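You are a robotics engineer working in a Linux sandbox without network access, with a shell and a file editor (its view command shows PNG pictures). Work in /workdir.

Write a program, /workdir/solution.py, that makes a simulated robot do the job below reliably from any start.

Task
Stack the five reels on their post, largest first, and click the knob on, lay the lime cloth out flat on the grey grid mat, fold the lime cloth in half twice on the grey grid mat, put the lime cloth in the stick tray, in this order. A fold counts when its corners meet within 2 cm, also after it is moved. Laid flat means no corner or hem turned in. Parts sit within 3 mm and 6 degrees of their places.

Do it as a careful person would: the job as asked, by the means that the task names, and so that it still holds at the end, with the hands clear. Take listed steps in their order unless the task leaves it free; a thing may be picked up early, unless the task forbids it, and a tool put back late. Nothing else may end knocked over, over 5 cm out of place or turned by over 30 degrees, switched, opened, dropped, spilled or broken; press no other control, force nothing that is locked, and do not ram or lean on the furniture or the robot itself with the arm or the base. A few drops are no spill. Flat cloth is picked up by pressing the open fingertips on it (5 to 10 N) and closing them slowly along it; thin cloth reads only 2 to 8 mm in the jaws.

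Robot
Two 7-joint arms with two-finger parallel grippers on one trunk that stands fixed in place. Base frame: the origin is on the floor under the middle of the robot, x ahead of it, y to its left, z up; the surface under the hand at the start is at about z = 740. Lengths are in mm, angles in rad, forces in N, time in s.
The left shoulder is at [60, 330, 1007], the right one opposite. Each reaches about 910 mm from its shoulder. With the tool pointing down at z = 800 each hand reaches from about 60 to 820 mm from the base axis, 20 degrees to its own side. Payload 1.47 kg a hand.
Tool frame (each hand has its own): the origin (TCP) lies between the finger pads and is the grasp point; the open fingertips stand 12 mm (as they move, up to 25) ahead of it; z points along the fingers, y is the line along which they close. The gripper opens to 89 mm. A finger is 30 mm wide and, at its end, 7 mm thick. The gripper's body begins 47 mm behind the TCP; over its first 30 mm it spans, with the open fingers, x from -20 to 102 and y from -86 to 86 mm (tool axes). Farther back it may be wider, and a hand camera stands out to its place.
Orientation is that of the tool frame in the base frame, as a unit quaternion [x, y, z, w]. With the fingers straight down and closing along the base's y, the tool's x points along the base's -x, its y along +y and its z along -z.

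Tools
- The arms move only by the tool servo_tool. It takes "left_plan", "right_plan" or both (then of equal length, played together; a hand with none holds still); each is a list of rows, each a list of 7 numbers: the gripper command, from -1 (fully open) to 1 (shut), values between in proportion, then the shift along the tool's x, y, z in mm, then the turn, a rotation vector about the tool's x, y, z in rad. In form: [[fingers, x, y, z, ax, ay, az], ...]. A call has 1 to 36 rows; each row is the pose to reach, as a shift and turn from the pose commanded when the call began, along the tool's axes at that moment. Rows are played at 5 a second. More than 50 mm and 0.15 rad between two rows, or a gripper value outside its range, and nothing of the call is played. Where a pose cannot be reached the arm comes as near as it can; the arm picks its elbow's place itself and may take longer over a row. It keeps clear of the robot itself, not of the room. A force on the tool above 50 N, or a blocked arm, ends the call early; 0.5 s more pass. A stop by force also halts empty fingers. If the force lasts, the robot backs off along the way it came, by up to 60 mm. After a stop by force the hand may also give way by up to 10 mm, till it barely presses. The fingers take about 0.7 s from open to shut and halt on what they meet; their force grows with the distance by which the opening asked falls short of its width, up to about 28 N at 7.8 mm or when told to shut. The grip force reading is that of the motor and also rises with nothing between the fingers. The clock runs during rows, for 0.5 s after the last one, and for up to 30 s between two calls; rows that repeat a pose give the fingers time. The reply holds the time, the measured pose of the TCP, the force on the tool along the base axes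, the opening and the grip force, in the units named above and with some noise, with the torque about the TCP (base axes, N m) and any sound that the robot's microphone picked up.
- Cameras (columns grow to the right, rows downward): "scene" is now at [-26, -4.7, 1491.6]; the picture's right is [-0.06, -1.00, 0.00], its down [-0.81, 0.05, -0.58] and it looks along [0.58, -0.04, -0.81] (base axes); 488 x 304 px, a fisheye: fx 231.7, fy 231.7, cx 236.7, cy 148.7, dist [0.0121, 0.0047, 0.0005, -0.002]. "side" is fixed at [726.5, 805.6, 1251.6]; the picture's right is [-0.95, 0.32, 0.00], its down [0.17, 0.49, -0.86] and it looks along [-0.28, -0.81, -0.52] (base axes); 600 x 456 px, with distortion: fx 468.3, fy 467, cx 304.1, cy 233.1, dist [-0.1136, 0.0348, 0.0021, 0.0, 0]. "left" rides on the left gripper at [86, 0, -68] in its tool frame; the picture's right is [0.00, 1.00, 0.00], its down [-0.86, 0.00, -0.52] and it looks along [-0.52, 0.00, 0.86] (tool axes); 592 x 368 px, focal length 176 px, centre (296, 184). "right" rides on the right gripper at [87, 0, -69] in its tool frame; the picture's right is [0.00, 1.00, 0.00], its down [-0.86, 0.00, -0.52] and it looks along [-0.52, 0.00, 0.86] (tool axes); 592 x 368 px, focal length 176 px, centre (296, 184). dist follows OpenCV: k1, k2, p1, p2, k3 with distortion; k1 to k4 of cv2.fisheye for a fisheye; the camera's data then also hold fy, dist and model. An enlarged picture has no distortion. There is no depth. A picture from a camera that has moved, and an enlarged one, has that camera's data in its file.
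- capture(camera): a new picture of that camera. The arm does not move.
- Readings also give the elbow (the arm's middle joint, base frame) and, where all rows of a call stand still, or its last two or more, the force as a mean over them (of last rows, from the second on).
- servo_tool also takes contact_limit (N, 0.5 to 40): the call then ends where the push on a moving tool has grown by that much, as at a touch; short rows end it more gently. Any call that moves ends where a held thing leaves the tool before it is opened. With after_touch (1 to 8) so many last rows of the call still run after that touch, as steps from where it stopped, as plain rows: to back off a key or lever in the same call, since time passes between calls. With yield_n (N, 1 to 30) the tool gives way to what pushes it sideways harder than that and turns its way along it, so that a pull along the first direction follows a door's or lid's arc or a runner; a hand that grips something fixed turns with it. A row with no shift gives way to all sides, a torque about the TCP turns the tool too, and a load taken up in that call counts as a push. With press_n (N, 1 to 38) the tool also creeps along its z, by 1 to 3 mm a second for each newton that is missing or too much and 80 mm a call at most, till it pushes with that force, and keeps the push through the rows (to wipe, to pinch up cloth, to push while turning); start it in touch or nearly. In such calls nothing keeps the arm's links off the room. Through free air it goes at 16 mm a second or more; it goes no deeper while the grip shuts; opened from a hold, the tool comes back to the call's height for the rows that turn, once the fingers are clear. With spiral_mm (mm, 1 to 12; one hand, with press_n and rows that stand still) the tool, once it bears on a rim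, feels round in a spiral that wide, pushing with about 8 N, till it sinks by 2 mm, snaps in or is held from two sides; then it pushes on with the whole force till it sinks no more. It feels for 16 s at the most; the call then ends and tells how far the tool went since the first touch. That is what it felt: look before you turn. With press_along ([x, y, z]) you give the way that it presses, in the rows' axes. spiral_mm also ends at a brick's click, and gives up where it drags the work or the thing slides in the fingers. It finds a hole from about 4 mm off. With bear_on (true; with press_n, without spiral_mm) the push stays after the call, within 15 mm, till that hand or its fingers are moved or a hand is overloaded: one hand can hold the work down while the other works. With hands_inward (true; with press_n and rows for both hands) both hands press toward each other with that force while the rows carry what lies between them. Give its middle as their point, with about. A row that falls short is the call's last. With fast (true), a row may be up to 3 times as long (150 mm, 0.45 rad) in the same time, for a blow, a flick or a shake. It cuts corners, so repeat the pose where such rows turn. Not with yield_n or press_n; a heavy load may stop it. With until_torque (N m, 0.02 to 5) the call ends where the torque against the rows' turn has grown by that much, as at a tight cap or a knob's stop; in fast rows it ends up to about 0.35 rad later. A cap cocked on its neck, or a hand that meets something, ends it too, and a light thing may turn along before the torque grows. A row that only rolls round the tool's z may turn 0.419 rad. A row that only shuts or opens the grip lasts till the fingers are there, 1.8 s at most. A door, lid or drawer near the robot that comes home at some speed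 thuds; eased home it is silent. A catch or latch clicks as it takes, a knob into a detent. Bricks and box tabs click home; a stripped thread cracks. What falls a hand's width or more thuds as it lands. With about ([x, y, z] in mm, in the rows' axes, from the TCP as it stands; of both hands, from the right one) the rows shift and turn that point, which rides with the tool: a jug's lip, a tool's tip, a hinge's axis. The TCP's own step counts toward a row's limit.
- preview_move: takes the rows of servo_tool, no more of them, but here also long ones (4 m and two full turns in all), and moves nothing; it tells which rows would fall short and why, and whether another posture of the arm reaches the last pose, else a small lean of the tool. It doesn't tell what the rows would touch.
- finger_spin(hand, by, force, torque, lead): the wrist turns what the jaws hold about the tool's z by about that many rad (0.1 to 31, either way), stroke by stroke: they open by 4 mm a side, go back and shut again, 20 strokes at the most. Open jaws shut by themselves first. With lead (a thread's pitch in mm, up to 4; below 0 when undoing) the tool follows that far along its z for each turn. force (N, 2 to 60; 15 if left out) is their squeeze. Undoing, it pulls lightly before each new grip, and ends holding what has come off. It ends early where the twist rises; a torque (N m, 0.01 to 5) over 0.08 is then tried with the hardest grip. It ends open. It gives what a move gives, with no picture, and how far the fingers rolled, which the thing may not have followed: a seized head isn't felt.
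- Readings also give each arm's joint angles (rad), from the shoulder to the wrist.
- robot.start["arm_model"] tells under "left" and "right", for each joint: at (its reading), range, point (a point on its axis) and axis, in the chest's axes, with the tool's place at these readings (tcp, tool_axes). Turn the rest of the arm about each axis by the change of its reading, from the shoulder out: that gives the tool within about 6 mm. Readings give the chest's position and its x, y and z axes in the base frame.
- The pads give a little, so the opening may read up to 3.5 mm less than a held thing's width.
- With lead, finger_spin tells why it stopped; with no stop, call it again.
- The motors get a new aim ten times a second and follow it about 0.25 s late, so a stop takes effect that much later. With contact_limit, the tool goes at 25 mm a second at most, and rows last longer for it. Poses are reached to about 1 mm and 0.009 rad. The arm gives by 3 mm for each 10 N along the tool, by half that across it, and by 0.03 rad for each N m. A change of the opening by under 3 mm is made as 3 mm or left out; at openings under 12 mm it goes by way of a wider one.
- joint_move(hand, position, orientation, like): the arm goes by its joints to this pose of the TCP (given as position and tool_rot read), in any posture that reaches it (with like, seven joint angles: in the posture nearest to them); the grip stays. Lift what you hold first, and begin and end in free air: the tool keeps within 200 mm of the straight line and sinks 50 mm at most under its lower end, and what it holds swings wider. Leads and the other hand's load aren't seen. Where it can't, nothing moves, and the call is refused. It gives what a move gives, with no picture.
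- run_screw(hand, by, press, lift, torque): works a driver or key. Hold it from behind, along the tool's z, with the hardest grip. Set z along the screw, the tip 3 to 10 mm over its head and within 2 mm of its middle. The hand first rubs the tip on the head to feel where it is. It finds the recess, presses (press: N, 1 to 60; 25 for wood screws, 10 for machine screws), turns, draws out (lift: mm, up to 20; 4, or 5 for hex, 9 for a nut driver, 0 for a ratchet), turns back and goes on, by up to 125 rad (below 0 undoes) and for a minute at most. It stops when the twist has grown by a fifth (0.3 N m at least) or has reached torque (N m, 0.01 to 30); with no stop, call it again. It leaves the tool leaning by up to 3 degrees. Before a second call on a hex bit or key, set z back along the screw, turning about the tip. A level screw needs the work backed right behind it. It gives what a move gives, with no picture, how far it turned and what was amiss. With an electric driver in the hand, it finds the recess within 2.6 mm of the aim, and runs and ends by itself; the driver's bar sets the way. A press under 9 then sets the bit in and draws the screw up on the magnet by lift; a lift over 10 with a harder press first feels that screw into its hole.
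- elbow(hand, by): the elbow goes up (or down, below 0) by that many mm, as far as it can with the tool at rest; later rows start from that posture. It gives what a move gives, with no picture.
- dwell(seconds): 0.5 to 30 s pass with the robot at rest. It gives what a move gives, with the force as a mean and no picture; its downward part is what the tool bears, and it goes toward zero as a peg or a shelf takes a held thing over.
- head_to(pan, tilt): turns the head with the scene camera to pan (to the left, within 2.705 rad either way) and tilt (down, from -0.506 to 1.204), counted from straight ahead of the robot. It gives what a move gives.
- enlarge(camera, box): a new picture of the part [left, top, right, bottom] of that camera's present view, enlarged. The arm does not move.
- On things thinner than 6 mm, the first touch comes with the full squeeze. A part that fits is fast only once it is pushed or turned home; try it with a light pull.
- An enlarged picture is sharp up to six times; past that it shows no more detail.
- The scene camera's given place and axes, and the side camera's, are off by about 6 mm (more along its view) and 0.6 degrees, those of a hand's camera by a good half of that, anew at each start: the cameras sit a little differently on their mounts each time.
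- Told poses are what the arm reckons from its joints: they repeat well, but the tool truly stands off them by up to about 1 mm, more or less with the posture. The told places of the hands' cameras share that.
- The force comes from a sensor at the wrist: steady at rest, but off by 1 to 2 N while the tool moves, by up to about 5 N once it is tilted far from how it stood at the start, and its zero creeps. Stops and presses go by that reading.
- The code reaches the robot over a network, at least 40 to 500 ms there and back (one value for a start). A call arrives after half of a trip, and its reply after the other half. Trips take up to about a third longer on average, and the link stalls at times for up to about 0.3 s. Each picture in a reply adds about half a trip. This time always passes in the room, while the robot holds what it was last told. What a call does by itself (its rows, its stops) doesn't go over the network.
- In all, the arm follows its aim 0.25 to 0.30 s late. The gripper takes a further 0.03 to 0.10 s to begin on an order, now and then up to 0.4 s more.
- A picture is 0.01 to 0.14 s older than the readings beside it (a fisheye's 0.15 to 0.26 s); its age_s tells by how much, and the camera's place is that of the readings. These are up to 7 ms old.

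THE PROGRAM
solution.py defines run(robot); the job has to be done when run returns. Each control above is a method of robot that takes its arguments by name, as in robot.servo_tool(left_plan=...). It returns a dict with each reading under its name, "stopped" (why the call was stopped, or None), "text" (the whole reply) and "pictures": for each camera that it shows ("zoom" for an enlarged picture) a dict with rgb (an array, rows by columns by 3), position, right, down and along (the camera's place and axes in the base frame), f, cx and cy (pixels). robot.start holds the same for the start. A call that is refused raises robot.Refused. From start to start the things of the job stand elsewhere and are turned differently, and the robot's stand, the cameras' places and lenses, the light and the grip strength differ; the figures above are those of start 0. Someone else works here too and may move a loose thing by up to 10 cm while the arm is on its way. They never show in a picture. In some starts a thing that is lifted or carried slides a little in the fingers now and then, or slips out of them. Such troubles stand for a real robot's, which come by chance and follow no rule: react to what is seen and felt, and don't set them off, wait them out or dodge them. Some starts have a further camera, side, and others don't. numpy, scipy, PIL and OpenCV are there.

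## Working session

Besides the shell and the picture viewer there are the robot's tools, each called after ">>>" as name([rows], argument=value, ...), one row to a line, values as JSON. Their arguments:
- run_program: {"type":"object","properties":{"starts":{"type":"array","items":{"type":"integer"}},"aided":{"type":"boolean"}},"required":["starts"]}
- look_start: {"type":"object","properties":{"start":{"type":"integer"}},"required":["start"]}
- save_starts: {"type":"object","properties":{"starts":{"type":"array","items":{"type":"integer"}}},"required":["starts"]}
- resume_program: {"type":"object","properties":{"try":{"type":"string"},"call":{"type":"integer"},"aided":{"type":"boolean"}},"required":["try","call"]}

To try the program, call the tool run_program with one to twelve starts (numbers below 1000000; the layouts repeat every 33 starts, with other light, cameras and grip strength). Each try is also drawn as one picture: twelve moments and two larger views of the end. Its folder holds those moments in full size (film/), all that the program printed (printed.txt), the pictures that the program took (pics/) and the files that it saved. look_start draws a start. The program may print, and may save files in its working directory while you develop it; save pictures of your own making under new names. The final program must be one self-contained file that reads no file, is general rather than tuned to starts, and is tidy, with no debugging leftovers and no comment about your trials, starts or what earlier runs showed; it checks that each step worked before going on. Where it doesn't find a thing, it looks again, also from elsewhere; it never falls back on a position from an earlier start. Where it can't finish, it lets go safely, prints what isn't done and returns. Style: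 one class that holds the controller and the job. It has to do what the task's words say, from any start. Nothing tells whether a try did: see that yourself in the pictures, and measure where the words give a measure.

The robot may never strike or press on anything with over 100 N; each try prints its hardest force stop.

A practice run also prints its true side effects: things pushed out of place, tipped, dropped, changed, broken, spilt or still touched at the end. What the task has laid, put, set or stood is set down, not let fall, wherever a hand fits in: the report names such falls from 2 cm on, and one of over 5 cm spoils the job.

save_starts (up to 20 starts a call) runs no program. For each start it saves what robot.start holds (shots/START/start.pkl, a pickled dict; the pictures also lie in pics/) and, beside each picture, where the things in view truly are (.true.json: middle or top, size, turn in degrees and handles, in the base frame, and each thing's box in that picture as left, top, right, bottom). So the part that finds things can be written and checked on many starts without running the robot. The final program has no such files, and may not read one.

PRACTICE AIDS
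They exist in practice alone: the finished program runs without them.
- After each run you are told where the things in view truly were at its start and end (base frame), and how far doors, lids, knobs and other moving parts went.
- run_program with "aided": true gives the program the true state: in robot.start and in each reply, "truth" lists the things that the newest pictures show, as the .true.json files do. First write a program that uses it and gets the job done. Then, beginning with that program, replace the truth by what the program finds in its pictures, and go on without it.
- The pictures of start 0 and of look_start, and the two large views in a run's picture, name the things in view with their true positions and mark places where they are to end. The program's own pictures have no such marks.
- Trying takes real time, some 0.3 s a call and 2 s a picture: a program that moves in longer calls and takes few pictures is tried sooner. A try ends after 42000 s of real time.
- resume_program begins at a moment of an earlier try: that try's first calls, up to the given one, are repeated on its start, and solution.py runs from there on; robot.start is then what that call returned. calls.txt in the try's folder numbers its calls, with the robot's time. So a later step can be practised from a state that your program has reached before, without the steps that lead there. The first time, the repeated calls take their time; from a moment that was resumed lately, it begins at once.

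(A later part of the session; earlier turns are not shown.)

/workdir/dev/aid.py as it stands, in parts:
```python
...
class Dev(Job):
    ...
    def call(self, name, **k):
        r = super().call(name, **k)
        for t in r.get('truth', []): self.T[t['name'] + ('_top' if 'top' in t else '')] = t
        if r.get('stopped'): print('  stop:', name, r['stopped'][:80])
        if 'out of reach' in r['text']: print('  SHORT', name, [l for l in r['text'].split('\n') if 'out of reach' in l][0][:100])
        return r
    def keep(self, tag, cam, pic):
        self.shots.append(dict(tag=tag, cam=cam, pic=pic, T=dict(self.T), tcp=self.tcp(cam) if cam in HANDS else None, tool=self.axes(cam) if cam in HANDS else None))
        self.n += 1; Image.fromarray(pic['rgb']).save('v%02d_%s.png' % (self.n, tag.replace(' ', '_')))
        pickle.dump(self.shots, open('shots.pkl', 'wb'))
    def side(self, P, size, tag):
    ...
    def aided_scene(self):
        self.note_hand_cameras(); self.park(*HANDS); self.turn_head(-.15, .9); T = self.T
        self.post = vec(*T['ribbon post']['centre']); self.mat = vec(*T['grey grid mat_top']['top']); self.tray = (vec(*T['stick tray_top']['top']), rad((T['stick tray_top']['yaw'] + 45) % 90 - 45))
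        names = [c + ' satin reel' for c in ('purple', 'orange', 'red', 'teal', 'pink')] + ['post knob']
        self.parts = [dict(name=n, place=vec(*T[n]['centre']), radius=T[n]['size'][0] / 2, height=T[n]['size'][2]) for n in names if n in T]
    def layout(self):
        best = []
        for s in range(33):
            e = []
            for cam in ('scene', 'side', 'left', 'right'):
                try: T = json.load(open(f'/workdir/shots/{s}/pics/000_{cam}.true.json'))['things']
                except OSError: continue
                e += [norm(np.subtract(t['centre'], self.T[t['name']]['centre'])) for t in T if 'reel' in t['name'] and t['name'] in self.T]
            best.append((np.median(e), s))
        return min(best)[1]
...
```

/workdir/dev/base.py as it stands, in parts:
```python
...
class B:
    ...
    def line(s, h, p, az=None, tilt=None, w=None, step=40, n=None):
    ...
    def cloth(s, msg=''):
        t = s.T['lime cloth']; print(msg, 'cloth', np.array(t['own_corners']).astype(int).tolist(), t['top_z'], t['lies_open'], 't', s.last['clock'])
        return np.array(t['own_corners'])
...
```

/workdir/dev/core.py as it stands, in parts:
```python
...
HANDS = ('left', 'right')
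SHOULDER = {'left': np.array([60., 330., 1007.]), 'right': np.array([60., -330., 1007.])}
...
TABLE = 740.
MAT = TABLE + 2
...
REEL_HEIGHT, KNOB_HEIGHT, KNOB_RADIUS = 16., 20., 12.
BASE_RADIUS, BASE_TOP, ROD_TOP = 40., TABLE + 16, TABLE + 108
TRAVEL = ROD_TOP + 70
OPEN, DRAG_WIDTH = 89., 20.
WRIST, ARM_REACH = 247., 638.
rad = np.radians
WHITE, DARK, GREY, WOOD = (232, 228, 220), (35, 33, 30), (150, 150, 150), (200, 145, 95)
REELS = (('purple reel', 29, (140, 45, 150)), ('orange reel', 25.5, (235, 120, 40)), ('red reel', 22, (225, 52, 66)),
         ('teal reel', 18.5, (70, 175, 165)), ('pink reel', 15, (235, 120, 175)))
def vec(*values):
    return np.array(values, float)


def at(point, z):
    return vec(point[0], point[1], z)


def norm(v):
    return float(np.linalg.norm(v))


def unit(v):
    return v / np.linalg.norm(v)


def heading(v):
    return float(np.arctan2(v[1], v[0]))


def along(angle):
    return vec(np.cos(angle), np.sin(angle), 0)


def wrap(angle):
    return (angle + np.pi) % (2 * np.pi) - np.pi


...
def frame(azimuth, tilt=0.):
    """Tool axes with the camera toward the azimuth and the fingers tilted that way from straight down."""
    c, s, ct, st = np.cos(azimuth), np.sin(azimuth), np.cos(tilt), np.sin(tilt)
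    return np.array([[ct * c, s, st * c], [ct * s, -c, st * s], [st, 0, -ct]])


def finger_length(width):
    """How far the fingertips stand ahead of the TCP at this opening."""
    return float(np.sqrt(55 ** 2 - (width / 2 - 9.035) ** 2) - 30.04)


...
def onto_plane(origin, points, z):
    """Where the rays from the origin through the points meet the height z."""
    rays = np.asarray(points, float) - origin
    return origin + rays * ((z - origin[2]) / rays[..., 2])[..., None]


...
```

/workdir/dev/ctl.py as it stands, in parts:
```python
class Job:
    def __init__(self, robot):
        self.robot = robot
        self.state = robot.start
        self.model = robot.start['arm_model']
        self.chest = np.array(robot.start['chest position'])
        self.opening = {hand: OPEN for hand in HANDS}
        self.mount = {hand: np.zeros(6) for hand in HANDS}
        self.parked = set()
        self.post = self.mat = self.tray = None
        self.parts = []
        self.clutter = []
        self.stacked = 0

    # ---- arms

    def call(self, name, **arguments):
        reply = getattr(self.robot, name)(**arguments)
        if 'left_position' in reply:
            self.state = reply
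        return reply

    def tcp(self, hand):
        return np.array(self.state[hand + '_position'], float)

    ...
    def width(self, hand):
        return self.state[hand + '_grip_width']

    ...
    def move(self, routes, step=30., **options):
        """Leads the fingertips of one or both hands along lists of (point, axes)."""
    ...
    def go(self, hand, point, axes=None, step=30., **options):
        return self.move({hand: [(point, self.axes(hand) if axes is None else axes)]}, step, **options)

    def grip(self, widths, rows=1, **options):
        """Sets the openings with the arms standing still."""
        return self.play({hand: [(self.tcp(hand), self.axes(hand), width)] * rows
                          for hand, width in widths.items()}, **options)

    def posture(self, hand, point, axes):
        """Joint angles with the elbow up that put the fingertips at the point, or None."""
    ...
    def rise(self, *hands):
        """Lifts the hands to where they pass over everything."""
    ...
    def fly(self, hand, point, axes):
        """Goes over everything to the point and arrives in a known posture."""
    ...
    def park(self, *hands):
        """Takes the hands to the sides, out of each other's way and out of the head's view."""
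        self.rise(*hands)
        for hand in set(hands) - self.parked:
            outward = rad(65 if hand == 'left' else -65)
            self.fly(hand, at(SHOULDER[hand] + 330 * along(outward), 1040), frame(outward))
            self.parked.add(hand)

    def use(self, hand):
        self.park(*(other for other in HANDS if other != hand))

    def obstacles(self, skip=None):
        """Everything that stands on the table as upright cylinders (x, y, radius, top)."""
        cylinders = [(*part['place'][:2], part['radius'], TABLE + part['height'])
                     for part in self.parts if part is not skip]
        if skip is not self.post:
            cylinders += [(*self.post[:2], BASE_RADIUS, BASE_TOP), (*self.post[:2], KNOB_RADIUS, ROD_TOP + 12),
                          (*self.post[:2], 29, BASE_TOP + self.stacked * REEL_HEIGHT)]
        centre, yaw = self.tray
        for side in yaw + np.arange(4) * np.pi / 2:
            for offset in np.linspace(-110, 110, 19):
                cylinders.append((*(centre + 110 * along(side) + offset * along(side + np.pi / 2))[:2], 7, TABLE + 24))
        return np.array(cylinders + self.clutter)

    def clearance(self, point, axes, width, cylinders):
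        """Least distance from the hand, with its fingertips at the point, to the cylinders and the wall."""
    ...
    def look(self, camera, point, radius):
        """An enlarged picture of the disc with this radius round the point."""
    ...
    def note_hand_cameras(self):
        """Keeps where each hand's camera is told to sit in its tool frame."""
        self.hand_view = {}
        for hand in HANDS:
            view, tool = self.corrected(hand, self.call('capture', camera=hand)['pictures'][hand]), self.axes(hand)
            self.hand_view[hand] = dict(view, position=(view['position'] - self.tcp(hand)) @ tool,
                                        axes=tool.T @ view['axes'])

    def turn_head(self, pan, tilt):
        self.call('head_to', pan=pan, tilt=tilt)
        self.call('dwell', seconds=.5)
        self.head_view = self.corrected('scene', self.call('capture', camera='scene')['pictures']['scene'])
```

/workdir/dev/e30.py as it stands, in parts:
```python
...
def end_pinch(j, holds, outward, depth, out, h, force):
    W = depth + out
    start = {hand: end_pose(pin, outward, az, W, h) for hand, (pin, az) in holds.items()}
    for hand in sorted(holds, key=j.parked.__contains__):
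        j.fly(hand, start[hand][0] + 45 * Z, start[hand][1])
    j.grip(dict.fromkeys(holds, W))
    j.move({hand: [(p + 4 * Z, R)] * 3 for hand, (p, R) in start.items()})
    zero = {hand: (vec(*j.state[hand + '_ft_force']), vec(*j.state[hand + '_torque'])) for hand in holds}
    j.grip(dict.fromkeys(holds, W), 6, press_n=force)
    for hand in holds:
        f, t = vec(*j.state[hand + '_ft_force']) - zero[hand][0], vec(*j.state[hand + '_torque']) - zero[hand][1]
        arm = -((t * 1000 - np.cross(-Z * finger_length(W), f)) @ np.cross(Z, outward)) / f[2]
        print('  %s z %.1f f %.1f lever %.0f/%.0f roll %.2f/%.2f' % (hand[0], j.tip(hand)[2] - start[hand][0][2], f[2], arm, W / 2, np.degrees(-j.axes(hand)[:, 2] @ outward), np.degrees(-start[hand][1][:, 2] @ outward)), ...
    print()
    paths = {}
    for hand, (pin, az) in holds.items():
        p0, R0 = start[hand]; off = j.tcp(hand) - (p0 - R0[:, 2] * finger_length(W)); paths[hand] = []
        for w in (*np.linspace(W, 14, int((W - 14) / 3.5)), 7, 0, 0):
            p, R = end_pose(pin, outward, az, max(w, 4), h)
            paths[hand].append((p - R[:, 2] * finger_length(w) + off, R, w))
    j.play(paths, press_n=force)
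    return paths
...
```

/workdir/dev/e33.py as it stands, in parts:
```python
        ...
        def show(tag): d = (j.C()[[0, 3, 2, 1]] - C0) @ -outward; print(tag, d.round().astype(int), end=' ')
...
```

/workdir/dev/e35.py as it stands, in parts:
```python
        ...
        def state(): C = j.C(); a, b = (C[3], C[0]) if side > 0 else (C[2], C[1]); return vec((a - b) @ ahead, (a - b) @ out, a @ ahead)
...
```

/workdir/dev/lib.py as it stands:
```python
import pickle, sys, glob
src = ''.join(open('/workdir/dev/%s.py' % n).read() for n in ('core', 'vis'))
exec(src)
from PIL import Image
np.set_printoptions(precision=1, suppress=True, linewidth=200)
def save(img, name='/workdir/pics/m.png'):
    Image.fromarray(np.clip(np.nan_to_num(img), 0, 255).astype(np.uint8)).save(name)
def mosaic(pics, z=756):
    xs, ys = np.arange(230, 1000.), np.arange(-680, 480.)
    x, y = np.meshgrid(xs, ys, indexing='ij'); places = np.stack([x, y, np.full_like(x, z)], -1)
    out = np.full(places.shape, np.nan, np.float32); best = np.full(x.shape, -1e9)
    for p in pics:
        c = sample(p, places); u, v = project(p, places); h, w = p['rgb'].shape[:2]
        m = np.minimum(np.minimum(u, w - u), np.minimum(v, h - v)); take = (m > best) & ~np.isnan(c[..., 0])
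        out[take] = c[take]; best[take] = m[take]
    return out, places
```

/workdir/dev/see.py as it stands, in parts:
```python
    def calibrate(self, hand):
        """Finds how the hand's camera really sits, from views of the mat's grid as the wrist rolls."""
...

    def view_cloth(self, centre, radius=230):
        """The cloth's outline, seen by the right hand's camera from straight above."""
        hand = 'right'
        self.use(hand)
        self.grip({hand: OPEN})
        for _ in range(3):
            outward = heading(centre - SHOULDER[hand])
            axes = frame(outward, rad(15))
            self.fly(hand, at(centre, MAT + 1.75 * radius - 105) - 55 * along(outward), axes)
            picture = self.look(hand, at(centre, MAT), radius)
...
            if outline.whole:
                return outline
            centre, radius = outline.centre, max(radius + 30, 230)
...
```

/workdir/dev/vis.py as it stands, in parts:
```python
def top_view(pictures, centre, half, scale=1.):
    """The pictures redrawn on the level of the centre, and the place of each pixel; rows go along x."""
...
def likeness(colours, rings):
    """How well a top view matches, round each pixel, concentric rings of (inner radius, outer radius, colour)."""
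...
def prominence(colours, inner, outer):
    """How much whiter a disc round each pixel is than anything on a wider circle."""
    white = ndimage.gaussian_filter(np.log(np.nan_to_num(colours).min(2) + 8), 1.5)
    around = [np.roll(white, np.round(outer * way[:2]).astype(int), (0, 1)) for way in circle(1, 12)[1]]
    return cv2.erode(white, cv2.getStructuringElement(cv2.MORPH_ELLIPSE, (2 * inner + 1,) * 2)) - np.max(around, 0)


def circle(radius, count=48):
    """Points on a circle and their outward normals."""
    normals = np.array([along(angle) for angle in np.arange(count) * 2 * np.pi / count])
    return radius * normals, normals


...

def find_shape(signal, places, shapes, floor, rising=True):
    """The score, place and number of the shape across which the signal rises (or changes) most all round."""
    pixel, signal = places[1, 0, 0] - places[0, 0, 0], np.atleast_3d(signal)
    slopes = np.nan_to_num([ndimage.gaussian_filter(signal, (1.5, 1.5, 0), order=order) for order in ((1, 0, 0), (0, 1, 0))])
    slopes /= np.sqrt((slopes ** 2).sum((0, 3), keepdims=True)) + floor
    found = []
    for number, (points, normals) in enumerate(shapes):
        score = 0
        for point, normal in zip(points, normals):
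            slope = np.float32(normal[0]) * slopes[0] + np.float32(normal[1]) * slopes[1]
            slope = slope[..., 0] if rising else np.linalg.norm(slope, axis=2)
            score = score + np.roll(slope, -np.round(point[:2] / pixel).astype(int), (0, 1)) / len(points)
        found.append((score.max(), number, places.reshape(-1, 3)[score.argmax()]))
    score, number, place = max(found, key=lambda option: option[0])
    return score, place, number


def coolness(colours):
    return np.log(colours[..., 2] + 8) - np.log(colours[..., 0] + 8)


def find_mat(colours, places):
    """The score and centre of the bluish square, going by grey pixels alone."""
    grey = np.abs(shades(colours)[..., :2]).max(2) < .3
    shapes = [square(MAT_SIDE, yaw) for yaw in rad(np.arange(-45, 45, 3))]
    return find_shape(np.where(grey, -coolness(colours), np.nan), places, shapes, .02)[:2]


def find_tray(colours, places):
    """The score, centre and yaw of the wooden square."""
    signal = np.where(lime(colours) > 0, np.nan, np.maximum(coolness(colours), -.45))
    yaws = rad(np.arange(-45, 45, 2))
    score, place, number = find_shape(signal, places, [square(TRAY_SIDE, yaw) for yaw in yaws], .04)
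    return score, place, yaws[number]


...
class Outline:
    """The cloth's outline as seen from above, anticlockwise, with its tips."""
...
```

```bash
cd /workdir && python3 - <<'E'
s=open('dev/vis.py').read()
s=s.replace('''def find_shape(signal, places, shapes, floor, rising=True):
    """The score, place and number of the shape across which the signal rises (or changes) most all round."""
    pixel, signal = places[1, 0, 0] - places[0, 0, 0], np.atleast_3d(signal)
''','''def find_shape(signal, places, shapes, floor, step=1, rising=True):
    """The score, place and number of the shape across which the signal rises (or changes) most all round."""
    signal = ndimage.convolve(np.atleast_3d(signal), np.ones((step, step, 1)) / step ** 2)[::step, ::step]
    places = places[::step, ::step]
    pixel = places[1, 0, 0] - places[0, 0, 0]
''').replace("places, shapes, .02)[:2]","places, shapes, .02, 3)[:2]").replace("for yaw in yaws], .04)","for yaw in yaws], .04, 3)")
s=s.replace('''def coolness(colours):''','''def find_circle(picture, centre, radius, reach, weights=None, sizes=(1,)):
    """The score and centre of the level circle within reach of the centre at which the weighted colours rise outward.

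    Without weights any change of colour counts. A circle that looks larger or smaller is nearer or farther."""
    colours, places = top_view([picture], centre, radius * max(sizes) + reach, 4)
    signal = np.log(colours + 8) if weights is None else np.log(colours + 8) @ unit(weights)
    shapes = [circle(radius * size) for size in sizes]
    score, place, number = find_shape(signal, places, shapes, .06, rising=weights is not None)
    return score, picture['position'] + (place - picture['position']) / sizes[number]


def coolness(colours):''')
open('dev/vis.py','w').write(s)

s=open('dev/ctl.py').read()
s=s.replace('''        self.post = self.mat = self.tray = None
        self.parts = []
        self.clutter = []
        self.stacked = 0
''','''        self.mat = self.tray = None
        self.post = SimpleNamespace(name='post', radius=BASE_RADIUS, height=ROD_TOP - TABLE, place=None, least=.6,
                                    rings=[(30, 38, WOOD), (43, 54, GREY)])
        self.reels = [SimpleNamespace(name=name, radius=radius, height=REEL_HEIGHT, place=None, least=.6,
                                      rings=[(0, 5, DARK), (5.5, 11, WHITE), (11, radius - 3, colour), (radius - 3, radius, WHITE)],
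                                      edge=(REEL_HEIGHT, radius - 3, np.log(np.divide(WHITE, colour))))
                      for name, radius, colour in REELS]
        self.knob = SimpleNamespace(name='knob', radius=KNOB_RADIUS, height=KNOB_HEIGHT, place=None, least=.6,
                                    rings=[(0, 10, WHITE), (15, 21, GREY)], edge=(KNOB_HEIGHT / 2, KNOB_RADIUS, -np.ones(3)))
        self.loose = [*self.reels, self.knob]
        self.stacked = 0
''')
a=s.index("        cylinders = [(*part['place']"); b=s.index("        centre, yaw = self.tray")
s=s[:a]+'''        cylinders = [(*part.place[:2], part.radius, TABLE + part.height)
                     for part in self.loose if part is not skip and part.place is not None]
        if skip is not self.post:
            cylinders += [(*self.post.place[:2], radius, top) for radius, top in (
                (BASE_RADIUS, BASE_TOP), (self.reels[0].radius, BASE_TOP + self.stacked * REEL_HEIGHT), (KNOB_RADIUS, ROD_TOP + 12))]
'''+s[b:]
s=s.replace("np.array(cylinders + self.clutter)","np.array(cylinders)")
open('dev/ctl.py','w').write(s)

s=open('dev/see.py').read()
s=s[:s.index('    def view_cloth')]+'''    def view_from_above(self, hand, centre, radius):
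        """A picture of the disc round the centre, taken by the hand's camera from over it."""
        self.use(hand)
        outward = heading(centre - SHOULDER[hand])
        self.fly(hand, at(centre, MAT + 1.75 * radius - 105) - 55 * along(outward), frame(outward, rad(15)))
        return self.look(hand, at(centre, MAT), radius)

    def notice(self, pictures, centre, half, anywhere=False):
        """Takes down where the pictures show the post and the loose parts; returns the names of those that they show."""
        colours, places = top_view(pictures, at(centre, BASE_TOP), half)
        origin, free, seen = pictures[0]['position'], np.ones(places.shape[:2], bool), set()
        for thing in (self.post, *self.loose):
            distance = 0 if thing.place is None else np.linalg.norm((places - thing.place)[..., :2], axis=2)
            if anywhere or thing.place is not None and distance.min() < 60:
                score = likeness(colours, thing.rings) * free * (anywhere or distance < 130)
                if thing is self.knob:
                    score = np.minimum(score, .55 + prominence(colours, 5, 20))
                self.note('score', thing, score, places)
                if score.max() > thing.least:
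                    thing.place = at(places.reshape(-1, 3)[score.argmax()], TABLE)
                    seen.add(thing.name)
            if thing.name in seen or thing is self.post and thing.place is not None:
                for height in np.linspace(0, thing.height, 4):
                    free &= np.linalg.norm(places - onto_plane(origin, thing.place + height * Z, BASE_TOP), axis=2) > thing.radius + 8
        return seen

    def survey(self):
        """Pictures of the whole table from the head."""
        self.park(*HANDS)
        self.turn_head(-.15, .9)
        return [self.look('scene', vec(x, y, TABLE), 260) for x in (420, 790) for y in (-520, -130, 260)]

    def search(self, thing):
        """Looks for a thing all over the table, from the head and then from the hands."""
        if thing.name in self.notice(self.survey(), *WORKPLACE, anywhere=True):
            return
        for y, x in product((-500, -150, 200), (380, 700)):
            picture = self.view_from_above('right' if y < 0 else 'left', vec(x, y, TABLE), 260)
            if thing.name in self.notice([picture], vec(x, y, TABLE), 280, anywhere=True):
                return
        raise RuntimeError('the %s is not to be seen' % thing.name)

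    def take_stock(self):
        """Finds the things of the job and calibrates the hands' cameras."""
        self.note_hand_cameras()
        pictures, (centre, half) = self.survey(), WORKPLACE
        self.mat = find_mat(*top_view(pictures, at(centre, MAT), half))[1]
        self.tray = find_tray(*top_view(pictures, at(centre, TRAY_RIM), half))[1:]
        self.notice(pictures, centre, half, anywhere=True)
        for hand in HANDS:
            self.calibrate(hand)
        if self.post.place is None:
            self.search(self.post)

    def view_cloth(self, centre, radius=230):
        """The cloth's outline, seen by the right hand's camera from straight above."""
        self.grip({'right': OPEN})
        for _ in range(3):
            picture = self.view_from_above('right', centre, radius)
            outline = Outline(*top_view([picture], at(centre, MAT + 1), radius + 40))
            if outline.whole:
                return outline
            centre, radius = outline.centre, max(radius + 30, 230)
        raise RuntimeError('the cloth is not wholly in view')
'''
open('dev/see.py','w').write(s)
s=open('dev/core.py').read()
s=s.replace("TRAVEL = ROD_TOP + 70\n","TRAY_RIM, TRAVEL = TABLE + 24, ROD_TOP + 70\nWORKPLACE = np.array([620., -110., TABLE]), (420, 620)\n")
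open('dev/core.py','w').write(s)
E
cat > dev/stack.py <<'E'

    # ---- reels and knob

    def grasp_pose(self, part, azimuth, tilt):
        """Where the open fingertips go so that, shut on the part, their lower corners stand just over the table."""
        axes = frame(azimuth, tilt)
        growth = finger_length(2 * part.radius) - finger_length(2 * part.radius + SPARE)
        return at(part.place, TABLE + 2.5) - 7 * along(azimuth) + 15 * axes[:, 0] - growth * axes[:, 2], axes

    def room_to_grasp(self, part, azimuth, tilt):
        tip, axes = self.grasp_pose(part, azimuth, tilt)
        cylinders = self.obstacles(part)
        return min(self.clearance(tip + height * Z, axes, 2 * part.radius + SPARE, cylinders) for height in (0, 35, 70))

    def plan_grasp(self, part):
        """The hand, azimuth and tilt with which the part can be both picked up and put on the post."""
        options = []
        for hand, tilt in product(HANDS, rad([30, 38, 46])):
            if self.plan_threading(hand, tilt, 20) is None:
                continue
            for azimuth in rad(np.arange(-180, 180, 15)):
                tip, axes = self.grasp_pose(part, azimuth, tilt)
                margin = self.margin(hand, tip, axes, 2 * part.radius)
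                if margin > 10:
                    aside = abs(wrap(azimuth - heading(tip - SHOULDER[hand])))
                    options.append((3 * min(self.room_to_grasp(part, azimuth, tilt), 12) - 6 * aside - 30 * tilt
                                    + .04 * min(margin, 120), hand, azimuth, tilt))
        for _, hand, azimuth, tilt in sorted(options, reverse=True):
            if self.posture(hand, *self.grasp_pose(part, azimuth, tilt)) is not None:
                return hand, azimuth, tilt
        raise RuntimeError('the %s is out of reach' % part.name)

    def plan_threading(self, hand, tilt, margin=0):
        """The azimuth from which the hand can lead a part down the rod, or None."""
        post, cylinders = self.post.place, self.obstacles(self.post)
        for azimuth in heading(post - SHOULDER[hand]) + rad([0, 20, -20, 40, -40, 60, -60, 80, -80, 100, -100]):
            axes, foot = frame(azimuth, tilt), at(post, BASE_TOP + 10)
            if self.clearance(foot, axes, 70, cylinders) > 5 and all(
                    self.margin(hand, point, axes) > margin and self.posture(hand, point, axes) is not None
                    for point in (foot, at(post, ROD_TOP + 30), at(post, TRAVEL) - 90 * along(azimuth))):
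                return azimuth
        return None

    def pick(self, part):
        """Looks at the part from close by and grasps it. Returns the hand, its tilt and the part's foot in the tool frame."""
        for _ in range(8):
            if part.place is None:
                self.search(part)
            hand, azimuth, tilt = self.plan_grasp(part)
            room, (tip, axes) = self.room_to_grasp(part, azimuth, tilt), self.grasp_pose(part, azimuth, tilt)
            self.use(hand)
            self.grip({hand: 2 * part.radius + SPARE})
            self.fly(hand, tip + 55 * Z, axes)
            if part.name not in self.notice([self.look(hand, part.place, 130)], part.place, 150):
                part.place = None
                continue
            moved = norm(self.grasp_pose(part, azimuth, tilt)[0] - tip)
            if moved > 30 or self.room_to_grasp(part, azimuth, tilt) < min(room, 5) - 1:
                continue
            height, radius, weights = part.edge
            score, centre = find_circle(self.look(hand, part.place + height * Z, 45), part.place + height * Z, radius, 7, weights)
            self.note('part', part, score, centre, hand, azimuth, tilt, room)
            if score < .25:
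                continue
            part.place = at(centre, TABLE)
            tip = self.grasp_pose(part, azimuth, tilt)[0]
            self.go(hand, tip + 30 * Z, axes)
            if not self.go(hand, tip, axes, 5, contact_limit=6) or self.tip(hand)[2] < tip[2] + 4:
                self.grip({hand: 0})
                if abs(self.width(hand) - 2 * part.radius + 1) < 3:
                    return hand, tilt, (part.place - self.tcp(hand)) @ self.axes(hand)
                self.grip({hand: 2 * part.radius + SPARE})
        raise RuntimeError('the %s could not be grasped' % part.name)

    def holds(self, hand, part):
        return abs(self.width(hand) - 2 * part.radius) < 6

    def thread(self, part, hand, tilt, foot):
        """Leads the held part down the rod to its seat; tells whether it got there."""
        seat = BASE_TOP + self.stacked * REEL_HEIGHT
        height, radius, weights = part.edge
        for aside in (0 * X, 0 * X, *circle(2.5, 6)[0]):
            azimuth = self.plan_threading(hand, tilt)
            if azimuth is None:
                raise RuntimeError('the post is out of reach')
            axes = frame(azimuth, tilt)

            def tip_for(point):
                return point - axes @ (foot - Z * finger_length(0))
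            post = self.post.place
            view = tip_for(at(post, ROD_TOP + 20)) - (75 + 1.2 * part.radius) * along(azimuth)
            (self.go if norm(self.tip(hand) - view) < 140 and norm(self.axes(hand) - axes) < .1 else self.fly)(hand, view, axes)
            if not self.holds(hand, part):
                return False
            if 'post' not in self.notice([self.look(hand, post, 150)], post, 170):
                self.search(self.post)
                continue
            if norm(self.post.place - post) > 25:
                continue
            expected = self.tcp(hand) + self.axes(hand) @ foot + height * Z
            score, centre = find_circle(self.look(hand, expected, 45), expected, radius, 9, None if part is self.knob else weights,
                                        1 + np.arange(-8, 6) / 100)
            self.note('held', part, score, centre, expected)
            rod = at(self.post.place, ROD_TOP - 3)
            score, centre = find_circle(self.look(hand, rod, 25), rod, 4.6, 7)
            self.note('rod', score, centre, rod)
            aim = centre + aside
            self.move({hand: [(tip_for(at(aim, ROD_TOP + gap)), axes) for gap in (18, 6)]})
            if not self.go(hand, tip_for(at(aim, ROD_TOP - 10)), axes, 2, contact_limit=5):
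                self.go(hand, tip_for(at(self.post.place, seat + 8)), axes, 5, contact_limit=12)
                self.go(hand, tip_for(at(self.post.place, seat - 5)), axes, 2, contact_limit=5)
            gap = (self.tcp(hand) + self.axes(hand) @ foot)[2] - seat
            self.note('gap', gap)
            if self.state['stopped'] and gap < 8:
                return self.holds(hand, part)
            self.go(hand, at(self.tip(hand), tip_for(at(aim, ROD_TOP + 20))[2]), axes, 10)
        raise RuntimeError('the %s does not go on the rod' % part.name)

    def click(self, hand):
        """Presses the held knob home."""
        for force in (14, 24, 36):
            self.grip({hand: 0}, 8, press_n=force, press_along=(-Z @ self.axes(hand)).tolist())
            self.note('press', force, hand)
            if 'click' in str(self.state.get('heard')):
                return True
        return False

    def stack(self, part):
        for _ in range(6):
            hand, tilt, foot = self.pick(part)
            self.loose.remove(part)
            if self.thread(part, hand, tilt, foot):
                if part is self.knob:
                    self.click(hand)
                self.grip({hand: 2 * part.radius + SPARE})
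                self.go(hand, self.tip(hand) - 30 * unit(at(self.axes(hand)[:, 2], 0)) + 12 * Z)
                self.stacked += part is not self.knob
                self.rise(hand)
                return
            self.note('lost', part)
            self.loose.append(part)
            part.place = None
        raise RuntimeError('the %s keeps slipping' % part.name)
E
sed -i 's/^OPEN, DRAG_WIDTH = 89., 20./OPEN, DRAG_WIDTH, SPARE = 89., 20., 16./' dev/core.py
cat > mk.sh <<'E'
cat dev/core.py dev/vis.py dev/ctl.py dev/see.py dev/stack.py dev/cloth.py dev/aid.py dev/$1.py > solution.py; python3 -c "import solution"
E
cat > dev/e42.py <<'E'
TN = lambda n: {'knob': 'post knob', 'post': 'ribbon post'}.get(n, n.replace(' reel', ' satin reel'))
def run(robot):
    j = Dev(robot); line = []; low = {}
    def true(n): return vec(*j.T[TN(n)]['centre']) if TN(n) in j.T else vec(0, 0, 0)
    def note(tag, *a):
        if tag == 'score':
            t, sc, pl = a; near = np.linalg.norm((pl - true(t.name))[..., :2], axis=2) < 28
            if sc[~near].max() > t.least - .03 and sc[~near].max() > (sc * near).max() - .1: print('  FALSE', t.name, '%.2f/%.2f' % ((sc * near).max(), sc[~near].max()), len(j.shots))
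        if tag == 'part': line.append('%s %s %.0f/%.0f r%.0f | %.2f %s' % (a[0].name[:3], a[3][0], *np.degrees(a[4:6]), a[6], a[1], (a[2] - true(a[0].name))[:2]))
        if tag == 'held': line.append('held %.2f %s true %s' % (a[1], a[2] - a[3], true(a[0].name) + Z * (a[0].edge[0] - a[0].height / 2) - a[3]))
        if tag == 'rod': line.append('rod %.2f %s base %s' % (a[0], (a[1] - true('post'))[:2], (a[2] - true('post'))[:2]))
        if tag == 'gap': print(*line, 'gap %.1f' % a[0]); line.clear()
        if tag == 'press': print('press', a[0], j.state.get('heard'), j.tip(a[1])[2].round(1))
        if tag == 'lost': print(*line, 'LOST', a[0].name); line.clear()
    j.note = note; look = j.look
    def spy(cam, p, r):
        pic = look(cam, p, r); j.shots.append(dict(tag=r, cam=cam, pic=pic, T=dict(j.T), at=p)); return pic
    j.look = spy
    try:
        j.take_stock()
        for part in list(j.loose): j.stack(part)
        j.park(*HANDS); j.look('scene', at(j.post.place, 800), 110)
    except Exception as e:
        import traceback; print(*line, 'ERR', repr(e), [f.name for f in traceback.extract_tb(e.__traceback__)][1:6])
    pickle.dump(j.shots, open('shots.pkl', 'wb'))
E
python3 - <<'E'
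s=open('/workdir/dev/aid.py').read()
s=s.replace("if r.get('stopped'): print(","if r.get('stopped') and 'changed by as much' not in r['stopped']: print(")
a=s.index("        self.post = vec(*T['ribbon"); b=s.index("    def layout")
s=s[:a]+'''        self.post.place = at(T['ribbon post']['centre'], TABLE); self.mat = vec(*T['grey grid mat_top']['top']); self.tray = (vec(*T['stick tray_top']['top']), rad((T['stick tray_top']['yaw'] + 45) % 90 - 45))
        self.loose = []; self.stacked = 5
'''+s[b:]
open('/workdir/dev/aid.py','w').write(s)
E
sh mk.sh e42
```

```text
(no output)
```

>>> run_program(starts=[20,22,28,31], aided=true)

```text
start 20: the program ran to its end; ended at 178 s after 118 calls; force stops 0; side effects: rc reel0 is still touched; picture: runs/059_start20/film.png
truly, at the start (base frame, mm): ribbon post middle [435.0, 60.0, 796.0], turned -76.0 degrees; purple satin reel middle [653.0, -374.0, 748.0], turned -37.0 degrees; orange satin reel middle [523.0, 171.0, 748.0], turned -86.0 degrees; red satin reel middle [356.0, -84.0, 748.0], turned -81.0 degrees; teal satin reel middle [445.0, 289.0, 748.0], turned -83.0 degrees; pink satin reel middle [861.0, -256.0, 748.0], turned -114.0 degrees; post knob middle [352.0, -408.0, 750.0], turned -128.0 degrees; lime cloth middle [658.0, -146.0, 742.0], its own corners [[457.0, -54.0, 743.0], [563.0, -337.0, 741.0], [849.0, -236.0, 741.0], [743.0, 47.0, 745.0]], 100% lying open; grey grid mat top [635.0, -105.0, 742.0], turned 90.0 degrees; stick tray top [701.0, 238.0, 744.0], turned -98.0 degrees
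truly, at the end (base frame, mm): ribbon post middle [441.0, 48.0, 796.0], turned -81.0 degrees; purple satin reel middle [438.0, 43.0, 875.0], turned 19.0 degrees; orange satin reel middle [523.0, 171.0, 748.0], turned -86.0 degrees; red satin reel middle [356.0, -84.0, 748.0], turned -81.0 degrees; teal satin reel middle [445.0, 289.0, 748.0], turned -83.0 degrees; pink satin reel middle [861.0, -256.0, 748.0], turned -114.0 degrees; post knob middle [352.0, -408.0, 750.0], turned -128.0 degrees; lime cloth middle [658.0, -146.0, 742.0], its own corners [[457.0, -54.0, 743.0], [563.0, -337.0, 741.0], [849.0, -236.0, 741.0], [743.0, 47.0, 745.0]], 100% lying open; grey grid mat top [635.0, -105.0, 742.0], turned 90.0 degrees; stick tray top [701.0, 238.0, 744.0], turned -98.0 degrees; stick tray middle [701.0, 238.0, 752.0], turned -98.0 degrees; brown shipping carton right bottom flap middle [412.0, 735.0, 745.0], turned to -0.0 degrees (shut 90.0, open 0.0); brown shipping carton back bottom flap middle [408.0, 770.0, 752.0], turned to 0.0 degrees (shut 90.0, open 0.0); red tape gun middle [466.0, 544.0, 769.0], turned 10.0 degrees; brown shipping carton back wall middle [502.0, 770.0, 752.0], turned to 178.0 degrees (shut 90.0, open 0.0)
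truly, parts that move: brown shipping carton right bottom flap turns from 90 (shut) to 0 (open) degrees: -0 at the start, -0 to -0 on the way, -0 at the end; brown shipping carton back bottom flap turns from 90 (shut) to 0 (open) degrees: 0 at the start, 0 to 0 on the way, 0 at the end; brown shipping carton back wall turns from 90 (shut) to 0 (open) degrees: 178 at the start, 178 to 178 on the way, 178 at the end
pur r -15/30 r186 | 0.83 [1.2 0.2] held 0.84 [-1.3 -2.1 -1.1] true [-2.6 -1.9 -0.7] rod 0.41 [0.6 0.4] base [6. 0.] gap 12.3
held 0.84 [-1.6 -2.3 -1.1] true [-3.3 -1.5 -0.3] rod 0.40 [2.1 0.6] base [5. 0.] gap 12.7
held 0.75 [-3.7 -3.9 -3.5] true [-4.7 -3.  -0.6] rod 0.39 [0.9 0.9] base [6. 0.] gap 14.3
held 0.77 [-3.7 -3.9 -3.5] true [-4.6 -3.5 -1.3] rod 0.39 [1.1 0.4] base [7. 0.] gap 14.5
held 0.70 [-4.3 -4.5 -4.7] true [-5.  -3.9 -1.2] rod 0.40 [0.9 0.6] base [ 6. -1.] gap 16.5
held 0.74 [-4.  -4.6 -3.5] true [-4.8 -3.4 -1.2] rod 0.39 [0.6 0.4] base [ 7. -1.] gap 94.0
held 0.75 [-4.  -4.1 -3.5] true [-5.3 -3.6 -0.8] rod 0.39 [0.9 0.7] base [ 6. -1.] gap 94.2
held 0.75 [-4.7 -4.4 -3.5] true [-5.6 -3.3 -1.3] rod 0.41 [0.4 0.6] base [ 6. -1.] gap 94.2
ERR RuntimeError('the purple reel does not go on the rod') ['stack', 'thread']

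start 22: the program ran to its end; ended at 183 s after 120 calls; force stops 0; side effects: rc reel0 is still touched; picture: runs/059_start22/film.png
truly, at the start (base frame, mm): ribbon post middle [395.0, -245.0, 794.0], turned 93.0 degrees; purple satin reel middle [550.0, -499.0, 748.0], turned -56.0 degrees; orange satin reel middle [385.0, -111.0, 748.0], turned -160.0 degrees; red satin reel middle [405.0, -333.0, 748.0], turned -122.0 degrees; teal satin reel middle [381.0, 47.0, 748.0], turned -11.0 degrees; pink satin reel middle [481.0, -330.0, 748.0], turned -99.0 degrees; post knob middle [720.0, -520.0, 750.0], turned 20.0 degrees; lime cloth middle [691.0, -236.0, 742.0], its own corners [[540.0, -74.0, 743.0], [530.0, -376.0, 743.0], [833.0, -392.0, 743.0], [843.0, -90.0, 745.0]], 100% lying open; grey grid mat top [685.0, -255.0, 742.0], turned 90.0 degrees; stick tray top [773.0, 78.0, 744.0], turned -95.0 degrees; stick tray middle [773.0, 78.0, 752.0], turned -95.0 degrees
truly, at the end (base frame, mm): ribbon post middle [404.0, -248.0, 794.0], turned 95.0 degrees; purple satin reel middle [406.0, -251.0, 876.0], turned 4.0 degrees; orange satin reel middle [385.0, -111.0, 748.0], turned -160.0 degrees; red satin reel middle [405.0, -333.0, 748.0], turned -122.0 degrees; teal satin reel middle [381.0, 47.0, 748.0], turned -11.0 degrees; pink satin reel middle [481.0, -330.0, 748.0], turned -99.0 degrees; post knob middle [720.0, -520.0, 750.0], turned 20.0 degrees; lime cloth middle [691.0, -236.0, 742.0], its own corners [[540.0, -74.0, 743.0], [530.0, -376.0, 743.0], [833.0, -392.0, 743.0], [843.0, -90.0, 745.0]], 100% lying open; grey grid mat top [685.0, -255.0, 742.0], turned 90.0 degrees; stick tray top [773.0, 78.0, 744.0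], turned -95.0 degrees; brown shipping carton back bottom flap middle [458.0, 620.0, 752.0], turned to 0.0 degrees (shut 90.0, open 0.0); brown shipping carton right bottom flap middle [462.0, 585.0, 745.0], turned to -0.0 degrees (shut 90.0, open 0.0); brown shipping carton front bottom flap middle [458.0, 790.0, 742.0], turned to 0.0 degrees (shut 90.0, open 0.0); brown shipping carton left bottom flap middle [462.0, 825.0, 749.0], turned to 0.0 degrees (shut 90.0, open 0.0)
truly, parts that move: brown shipping carton back bottom flap turns from 90 (shut) to 0 (open) degrees: 0 at the start, 0 to 0 on the way, 0 at the end; brown shipping carton right bottom flap turns from 90 (shut) to 0 (open) degrees: -0 at the start, -0 to -0 on the way, -0 at the end; brown shipping carton front bottom flap turns from 90 (shut) to 0 (open) degrees: 0 at the start, 0 to 0 on the way, 0 at the end; brown shipping carton left bottom flap turns from 90 (shut) to 0 (open) degrees: 0 at the start, 0 to 0 on the way, 0 at the end
pur r -15/30 r99 | 0.85 [1.2 1.5] held 0.85 [ 0.9 -0.3  0. ] true [-0.7 -1.  -0.1] rod 0.42 [1.6 1.7] base [3. 2.] gap 9.8
held 0.85 [ 1.4 -0.6  0. ] true [-0.5 -1.8  0.4] rod 0.43 [1.4 1.7] base [3. 2.] gap 9.8
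held 0.85 [ 0.9 -0.6  0. ] true [-0.  -1.3 -0.1] rod 0.42 [1.1 1.9] base [3. 2.] gap 92.0
held 0.85 [ 0.9 -0.8  0. ] true [-0.8 -2.4  0.1] rod 0.42 [1.6 1.7] base [3. 2.] gap 10.0
held 0.86 [ 0.4 -1.1  0. ] true [-1.3 -2.4 -0.4] rod 0.42 [1.4 1.4] base [3. 2.] gap 10.3
held 0.85 [ 0.7 -1.1  0. ] true [-1.3 -2.3 -0.1] rod 0.41 [1.4 1.9] base [2. 3.] gap 10.0
held 0.85 [ 0.7 -0.8  0. ] true [-0.5 -2.1 -0.1] rod 0.42 [1.1 1.4] base [2. 2.] gap 10.3
held 0.86 [ 0.4 -1.3  0. ] true [-0.7 -2.2  0.2] rod 0.42 [1.6 1.7] base [3. 2.] gap 92.0
ERR RuntimeError('the purple reel does not go on the rod') ['stack', 'thread']

start 28: the program ran to its end; ended at 252 s after 142 calls; force stops 0; side effects: rc reel3 is still touched; picture: runs/059_start28/film.png
truly, at the start (base frame, mm): ribbon post middle [381.0, -201.0, 794.0], turned -102.0 degrees; purple satin reel middle [841.0, -571.0, 748.0], turned 166.0 degrees; orange satin reel middle [320.0, -40.0, 748.0], turned -173.0 degrees; red satin reel middle [899.0, -433.0, 748.0], turned -151.0 degrees; teal satin reel middle [495.0, 13.0, 748.0], turned -178.0 degrees; pink satin reel middle [768.0, -547.0, 748.0], turned 93.0 degrees; post knob middle [696.0, -520.0, 750.0], turned 30.0 degrees; lime cloth middle [671.0, -199.0, 742.0], its own corners [[488.0, -74.0, 743.0], [545.0, -371.0, 743.0], [844.0, -319.0, 741.0], [786.0, -23.0, 743.0]], 100% lying open; grey grid mat top [635.0, -255.0, 742.0], turned 90.0 degrees; stick tray top [665.0, 82.0, 744.0], turned -85.0 degrees; stick tray middle [665.0, 82.0, 752.0], turned -85.0 degrees; red tape gun middle [466.0, 394.0, 769.0], turned 10.0 degrees
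truly, at the end (base frame, mm): ribbon post middle [385.0, -135.0, 794.0], turned -106.0 degrees; purple satin reel middle [385.0, -135.0, 764.0], turned -128.0 degrees; orange satin reel middle [385.0, -136.0, 780.0], turned -166.0 degrees; red satin reel middle [384.0, -136.0, 796.0], turned -80.0 degrees; teal satin reel middle [495.0, 14.0, 913.0], turned -178.0 degrees; pink satin reel middle [768.0, -547.0, 748.0], turned 93.0 degrees; post knob middle [696.0, -520.0, 750.0], turned 30.0 degrees; lime cloth middle [671.0, -199.0, 742.0], its own corners [[488.0, -74.0, 743.0], [545.0, -371.0, 743.0], [844.0, -319.0, 741.0], [786.0, -23.0, 743.0]], 100% lying open; grey grid mat top [635.0, -255.0, 742.0], turned 90.0 degrees; stick tray top [665.0, 82.0, 744.0], turned -85.0 degrees; stick tray middle [665.0, 82.0, 752.0], turned -85.0 degrees; red tape gun middle [466.0, 394.0, 769.0], turned 10.0 degrees; shipping label middle [702.0, 375.0, 815.0], turned -90.0 degrees
truly, parts that move: brown shipping carton back bottom flap turns from 90 (shut) to 0 (open) degrees: 0 at the start, 0 to 0 on the way, 0 at the end; brown shipping carton right bottom flap turns from 90 (shut) to 0 (open) degrees: -0 at the start, -0 to -0 on the way, -0 at the end; brown shipping carton front bottom flap turns from 90 (shut) to 0 (open) degrees: 0 at the start, 0 to 0 on the way, 0 at the end; brown shipping carton left bottom flap turns from 90 (shut) to 0 (open) degrees: 0 at the start, 0 to 0 on the way, 0 at the end; brown shipping carton back wall turns from 90 (shut) to 0 (open) degrees: 178 at the start, 178 to 178 on the way, 178 at the end; brown shipping carton right wall turns from 90 (shut) to 0 (open) degrees: 2 at the start, 2 to 2 on the way, 2 at the end
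pur r -15/30 r45 | 0.80 [-0.2 -0.5] held 0.84 [ 0.8 -1.7 -2.4] true [ 1.1 -0.4 -0.1] rod 0.42 [-0.4 -1.6] base [0. 0.] gap 8.4
held 0.84 [ 0.5 -1.7 -2.4] true [ 0.7 -0.2 -0.2] rod 0.42 [-0.1 -1.8] base [0. 0.] gap 92.4
held 0.84 [ 1.2 -1.6 -1.2] true [ 0.9 -0.4 -0.1] rod 0.41 [ 0.1 -1.8] base [0. 0.] gap 7.8
ora r 45/30 r22 | 0.81 [ 0.  -0.5] held 0.85 [ 1.9 -1.7 -1.2] true [1.4 0.1 0.6] rod 0.44 [ 0.1 -1.6] base [1. 0.] gap -0.0
red r 0/46 r27 | 0.84 [-0.2 -1.5] held 0.87 [-0.2 -0.4 -2.6] true [-0.1  0.8  0.1] rod 0.44 [ 0.1 -1.3] base [-1. -3.] gap 0.5
tea l 0/46 r0 | 0.82 [-0.2 -0.8] ERR RuntimeError('the left arm finds no way to a pose') ['stack', 'thread', 'fly']

start 31: the program ran to its end; ended at 272 s after 164 calls; force stops 0; side effects: rc reel4 is still touched; picture: runs/059_start31/film.png
truly, at the start (base frame, mm): ribbon post middle [545.0, 182.0, 794.0], turned 145.0 degrees; purple satin reel middle [739.0, -493.0, 748.0], turned 63.0 degrees; orange satin reel middle [403.0, 109.0, 748.0], turned -113.0 degrees; red satin reel middle [575.0, -569.0, 748.0], turned -120.0 degrees; teal satin reel middle [537.0, 75.0, 748.0], turned -162.0 degrees; pink satin reel middle [432.0, -204.0, 748.0], turned -16.0 degrees; post knob middle [442.0, -432.0, 750.0], turned 39.0 degrees; lime cloth middle [716.0, -242.0, 742.0], its own corners [[541.0, -105.0, 743.0], [579.0, -405.0, 741.0], [881.0, -373.0, 743.0], [843.0, -73.0, 745.0]], 100% lying open; grey grid mat top [685.0, -205.0, 742.0], turned 90.0 degrees; stick tray top [775.0, 133.0, 744.0], turned -86.0 degrees; red tape gun middle [516.0, 444.0, 769.0], turned 10.0 degrees
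truly, at the end (base frame, mm): ribbon post middle [549.0, 184.0, 794.0], turned 146.0 degrees; purple satin reel middle [549.0, 184.0, 764.0], turned 126.0 degrees; orange satin reel middle [549.0, 184.0, 780.0], turned -99.0 degrees; red satin reel middle [549.0, 185.0, 796.0], turned -43.0 degrees; teal satin reel middle [549.0, 184.0, 812.0], turned -160.0 degrees; pink satin reel middle [198.0, -624.0, 1040.0], turned -100.0 degrees; post knob middle [442.0, -432.0, 750.0], turned 39.0 degrees; lime cloth middle [716.0, -242.0, 742.0], its own corners [[541.0, -105.0, 743.0], [579.0, -405.0, 741.0], [881.0, -373.0, 743.0], [843.0, -73.0, 745.0]], 100% lying open; grey grid mat top [685.0, -205.0, 742.0], turned 90.0 degrees; stick tray top [775.0, 133.0, 744.0], turned -86.0 degrees; shipping label middle [752.0, 425.0, 815.0], turned -90.0 degrees; stick tray middle [775.0, 133.0, 752.0], turned -86.0 degrees; label feeder middle [778.0, 425.0, 777.0], turned -90.0 degrees; red tape gun middle [516.0, 444.0, 769.0], turned 10.0 degrees
truly, parts that move: brown shipping carton back bottom flap turns from 90 (shut) to 0 (open) degrees: 0 at the start, 0 to 0 on the way, 0 at the end; brown shipping carton right bottom flap turns from 90 (shut) to 0 (open) degrees: -0 at the start, -0 to -0 on the way, -0 at the end
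pur r -15/30 r95 | 0.82 [-1.5 -0.2] held 0.86 [ 0.2  1.2 -1.2] true [ 1.2  1.1 -0.2] rod 0.42 [-0.6 -0.8] base [ 0. -2.] gap 0.2
ora l -30/30 r87 | 0.86 [-1.2 -0.8] held 0.86 [-0.5  0.  -1.1] true [ 0.6 -0.4 -0.2] rod 0.43 [-1.4 -0.3] base [ 2. -1.] gap -0.1
red r -30/30 r105 | 0.86 [-1.5 -0.8] held 0.88 [-1.2  1.8 -1.2] true [-0.5  2.7  0. ] rod 0.45 [ 0.1 -0.1] base [0. 0.] gap 0.0
tea r 45/30 r34 | 0.84 [-0.8  0.2] held 0.86 [-1.8  1.  -1.2] true [-1.4  0.5  0.1] rod 0.48 [-0.4 -0.6] base [1. 1.] gap 0.1
  FALSE knob -0.00/0.72 52
pin r 15/30 r155 | 0.74 [-0.8 -0.2] ERR RuntimeError('the post is not to be seen') ['stack', 'thread', 'search']
```

```bash
cd /workdir; python3 - <<'E'
exec(open('/workdir/dev/lib.py').read())
S=pickle.load(open('/workdir/runs/059_start31/shots.pkl','rb'))
print([(i,x['tag'],x['cam'][0]) for i,x in enumerate(S)][16:])
sel=[i for i,x in enumerate(S) if x['tag']==150 and i>17][:5]+[i for i,x in enumerate(S) if x['tag']==25][:4]+[i for i,x in enumerate(S) if x['tag']==260 and i>20][2:3]+[51,52]
ims=[cv2.resize(S[i]['pic']['rgb'],(474,294),interpolation=cv2.INTER_AREA) for i in sel]
save(np.vstack([np.hstack(ims[i:i+4]) for i in range(0,12,4)]))
E
tail -5 runs/059_start28/calls.txt
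```

```text
[(16, 150, 'r'), (17, 150, 'r'), (18, 130, 'r'), (19, 45, 'r'), (20, 150, 'r'), (21, 45, 'r'), (22, 25, 'r'), (23, 130, 'l'), (24, 45, 'l'), (25, 150, 'l'), (26, 45, 'l'), (27, 25, 'l'), (28, 130, 'r'), (29, 45, 'r'), (30, 150, 'r'), (31, 45, 'r'), (32, 25, 'r'), (33, 130, 'r'), (34, 45, 'r'), (35, 150, 'r'), (36, 45, 'r'), (37, 25, 'r'), (38, 130, 'r'), (39, 45, 'r'), (40, 150, 'r'), (41, 260, 's'), (42, 260, 's'), (43, 260, 's'), (44, 260, 's'), (45, 260, 's'), (46, 260, 's'), (47, 260, 'r'), (48, 260, 'r'), (49, 260, 'r'), (50, 260, 'r'), (51, 260, 'l'), (52, 260, 'l')]
136 242.9 s enlarge
137 244.2 s servo_tool
138 246.5 s servo_tool
139 248.5 s servo_tool
140 250.8 s servo_tool
```

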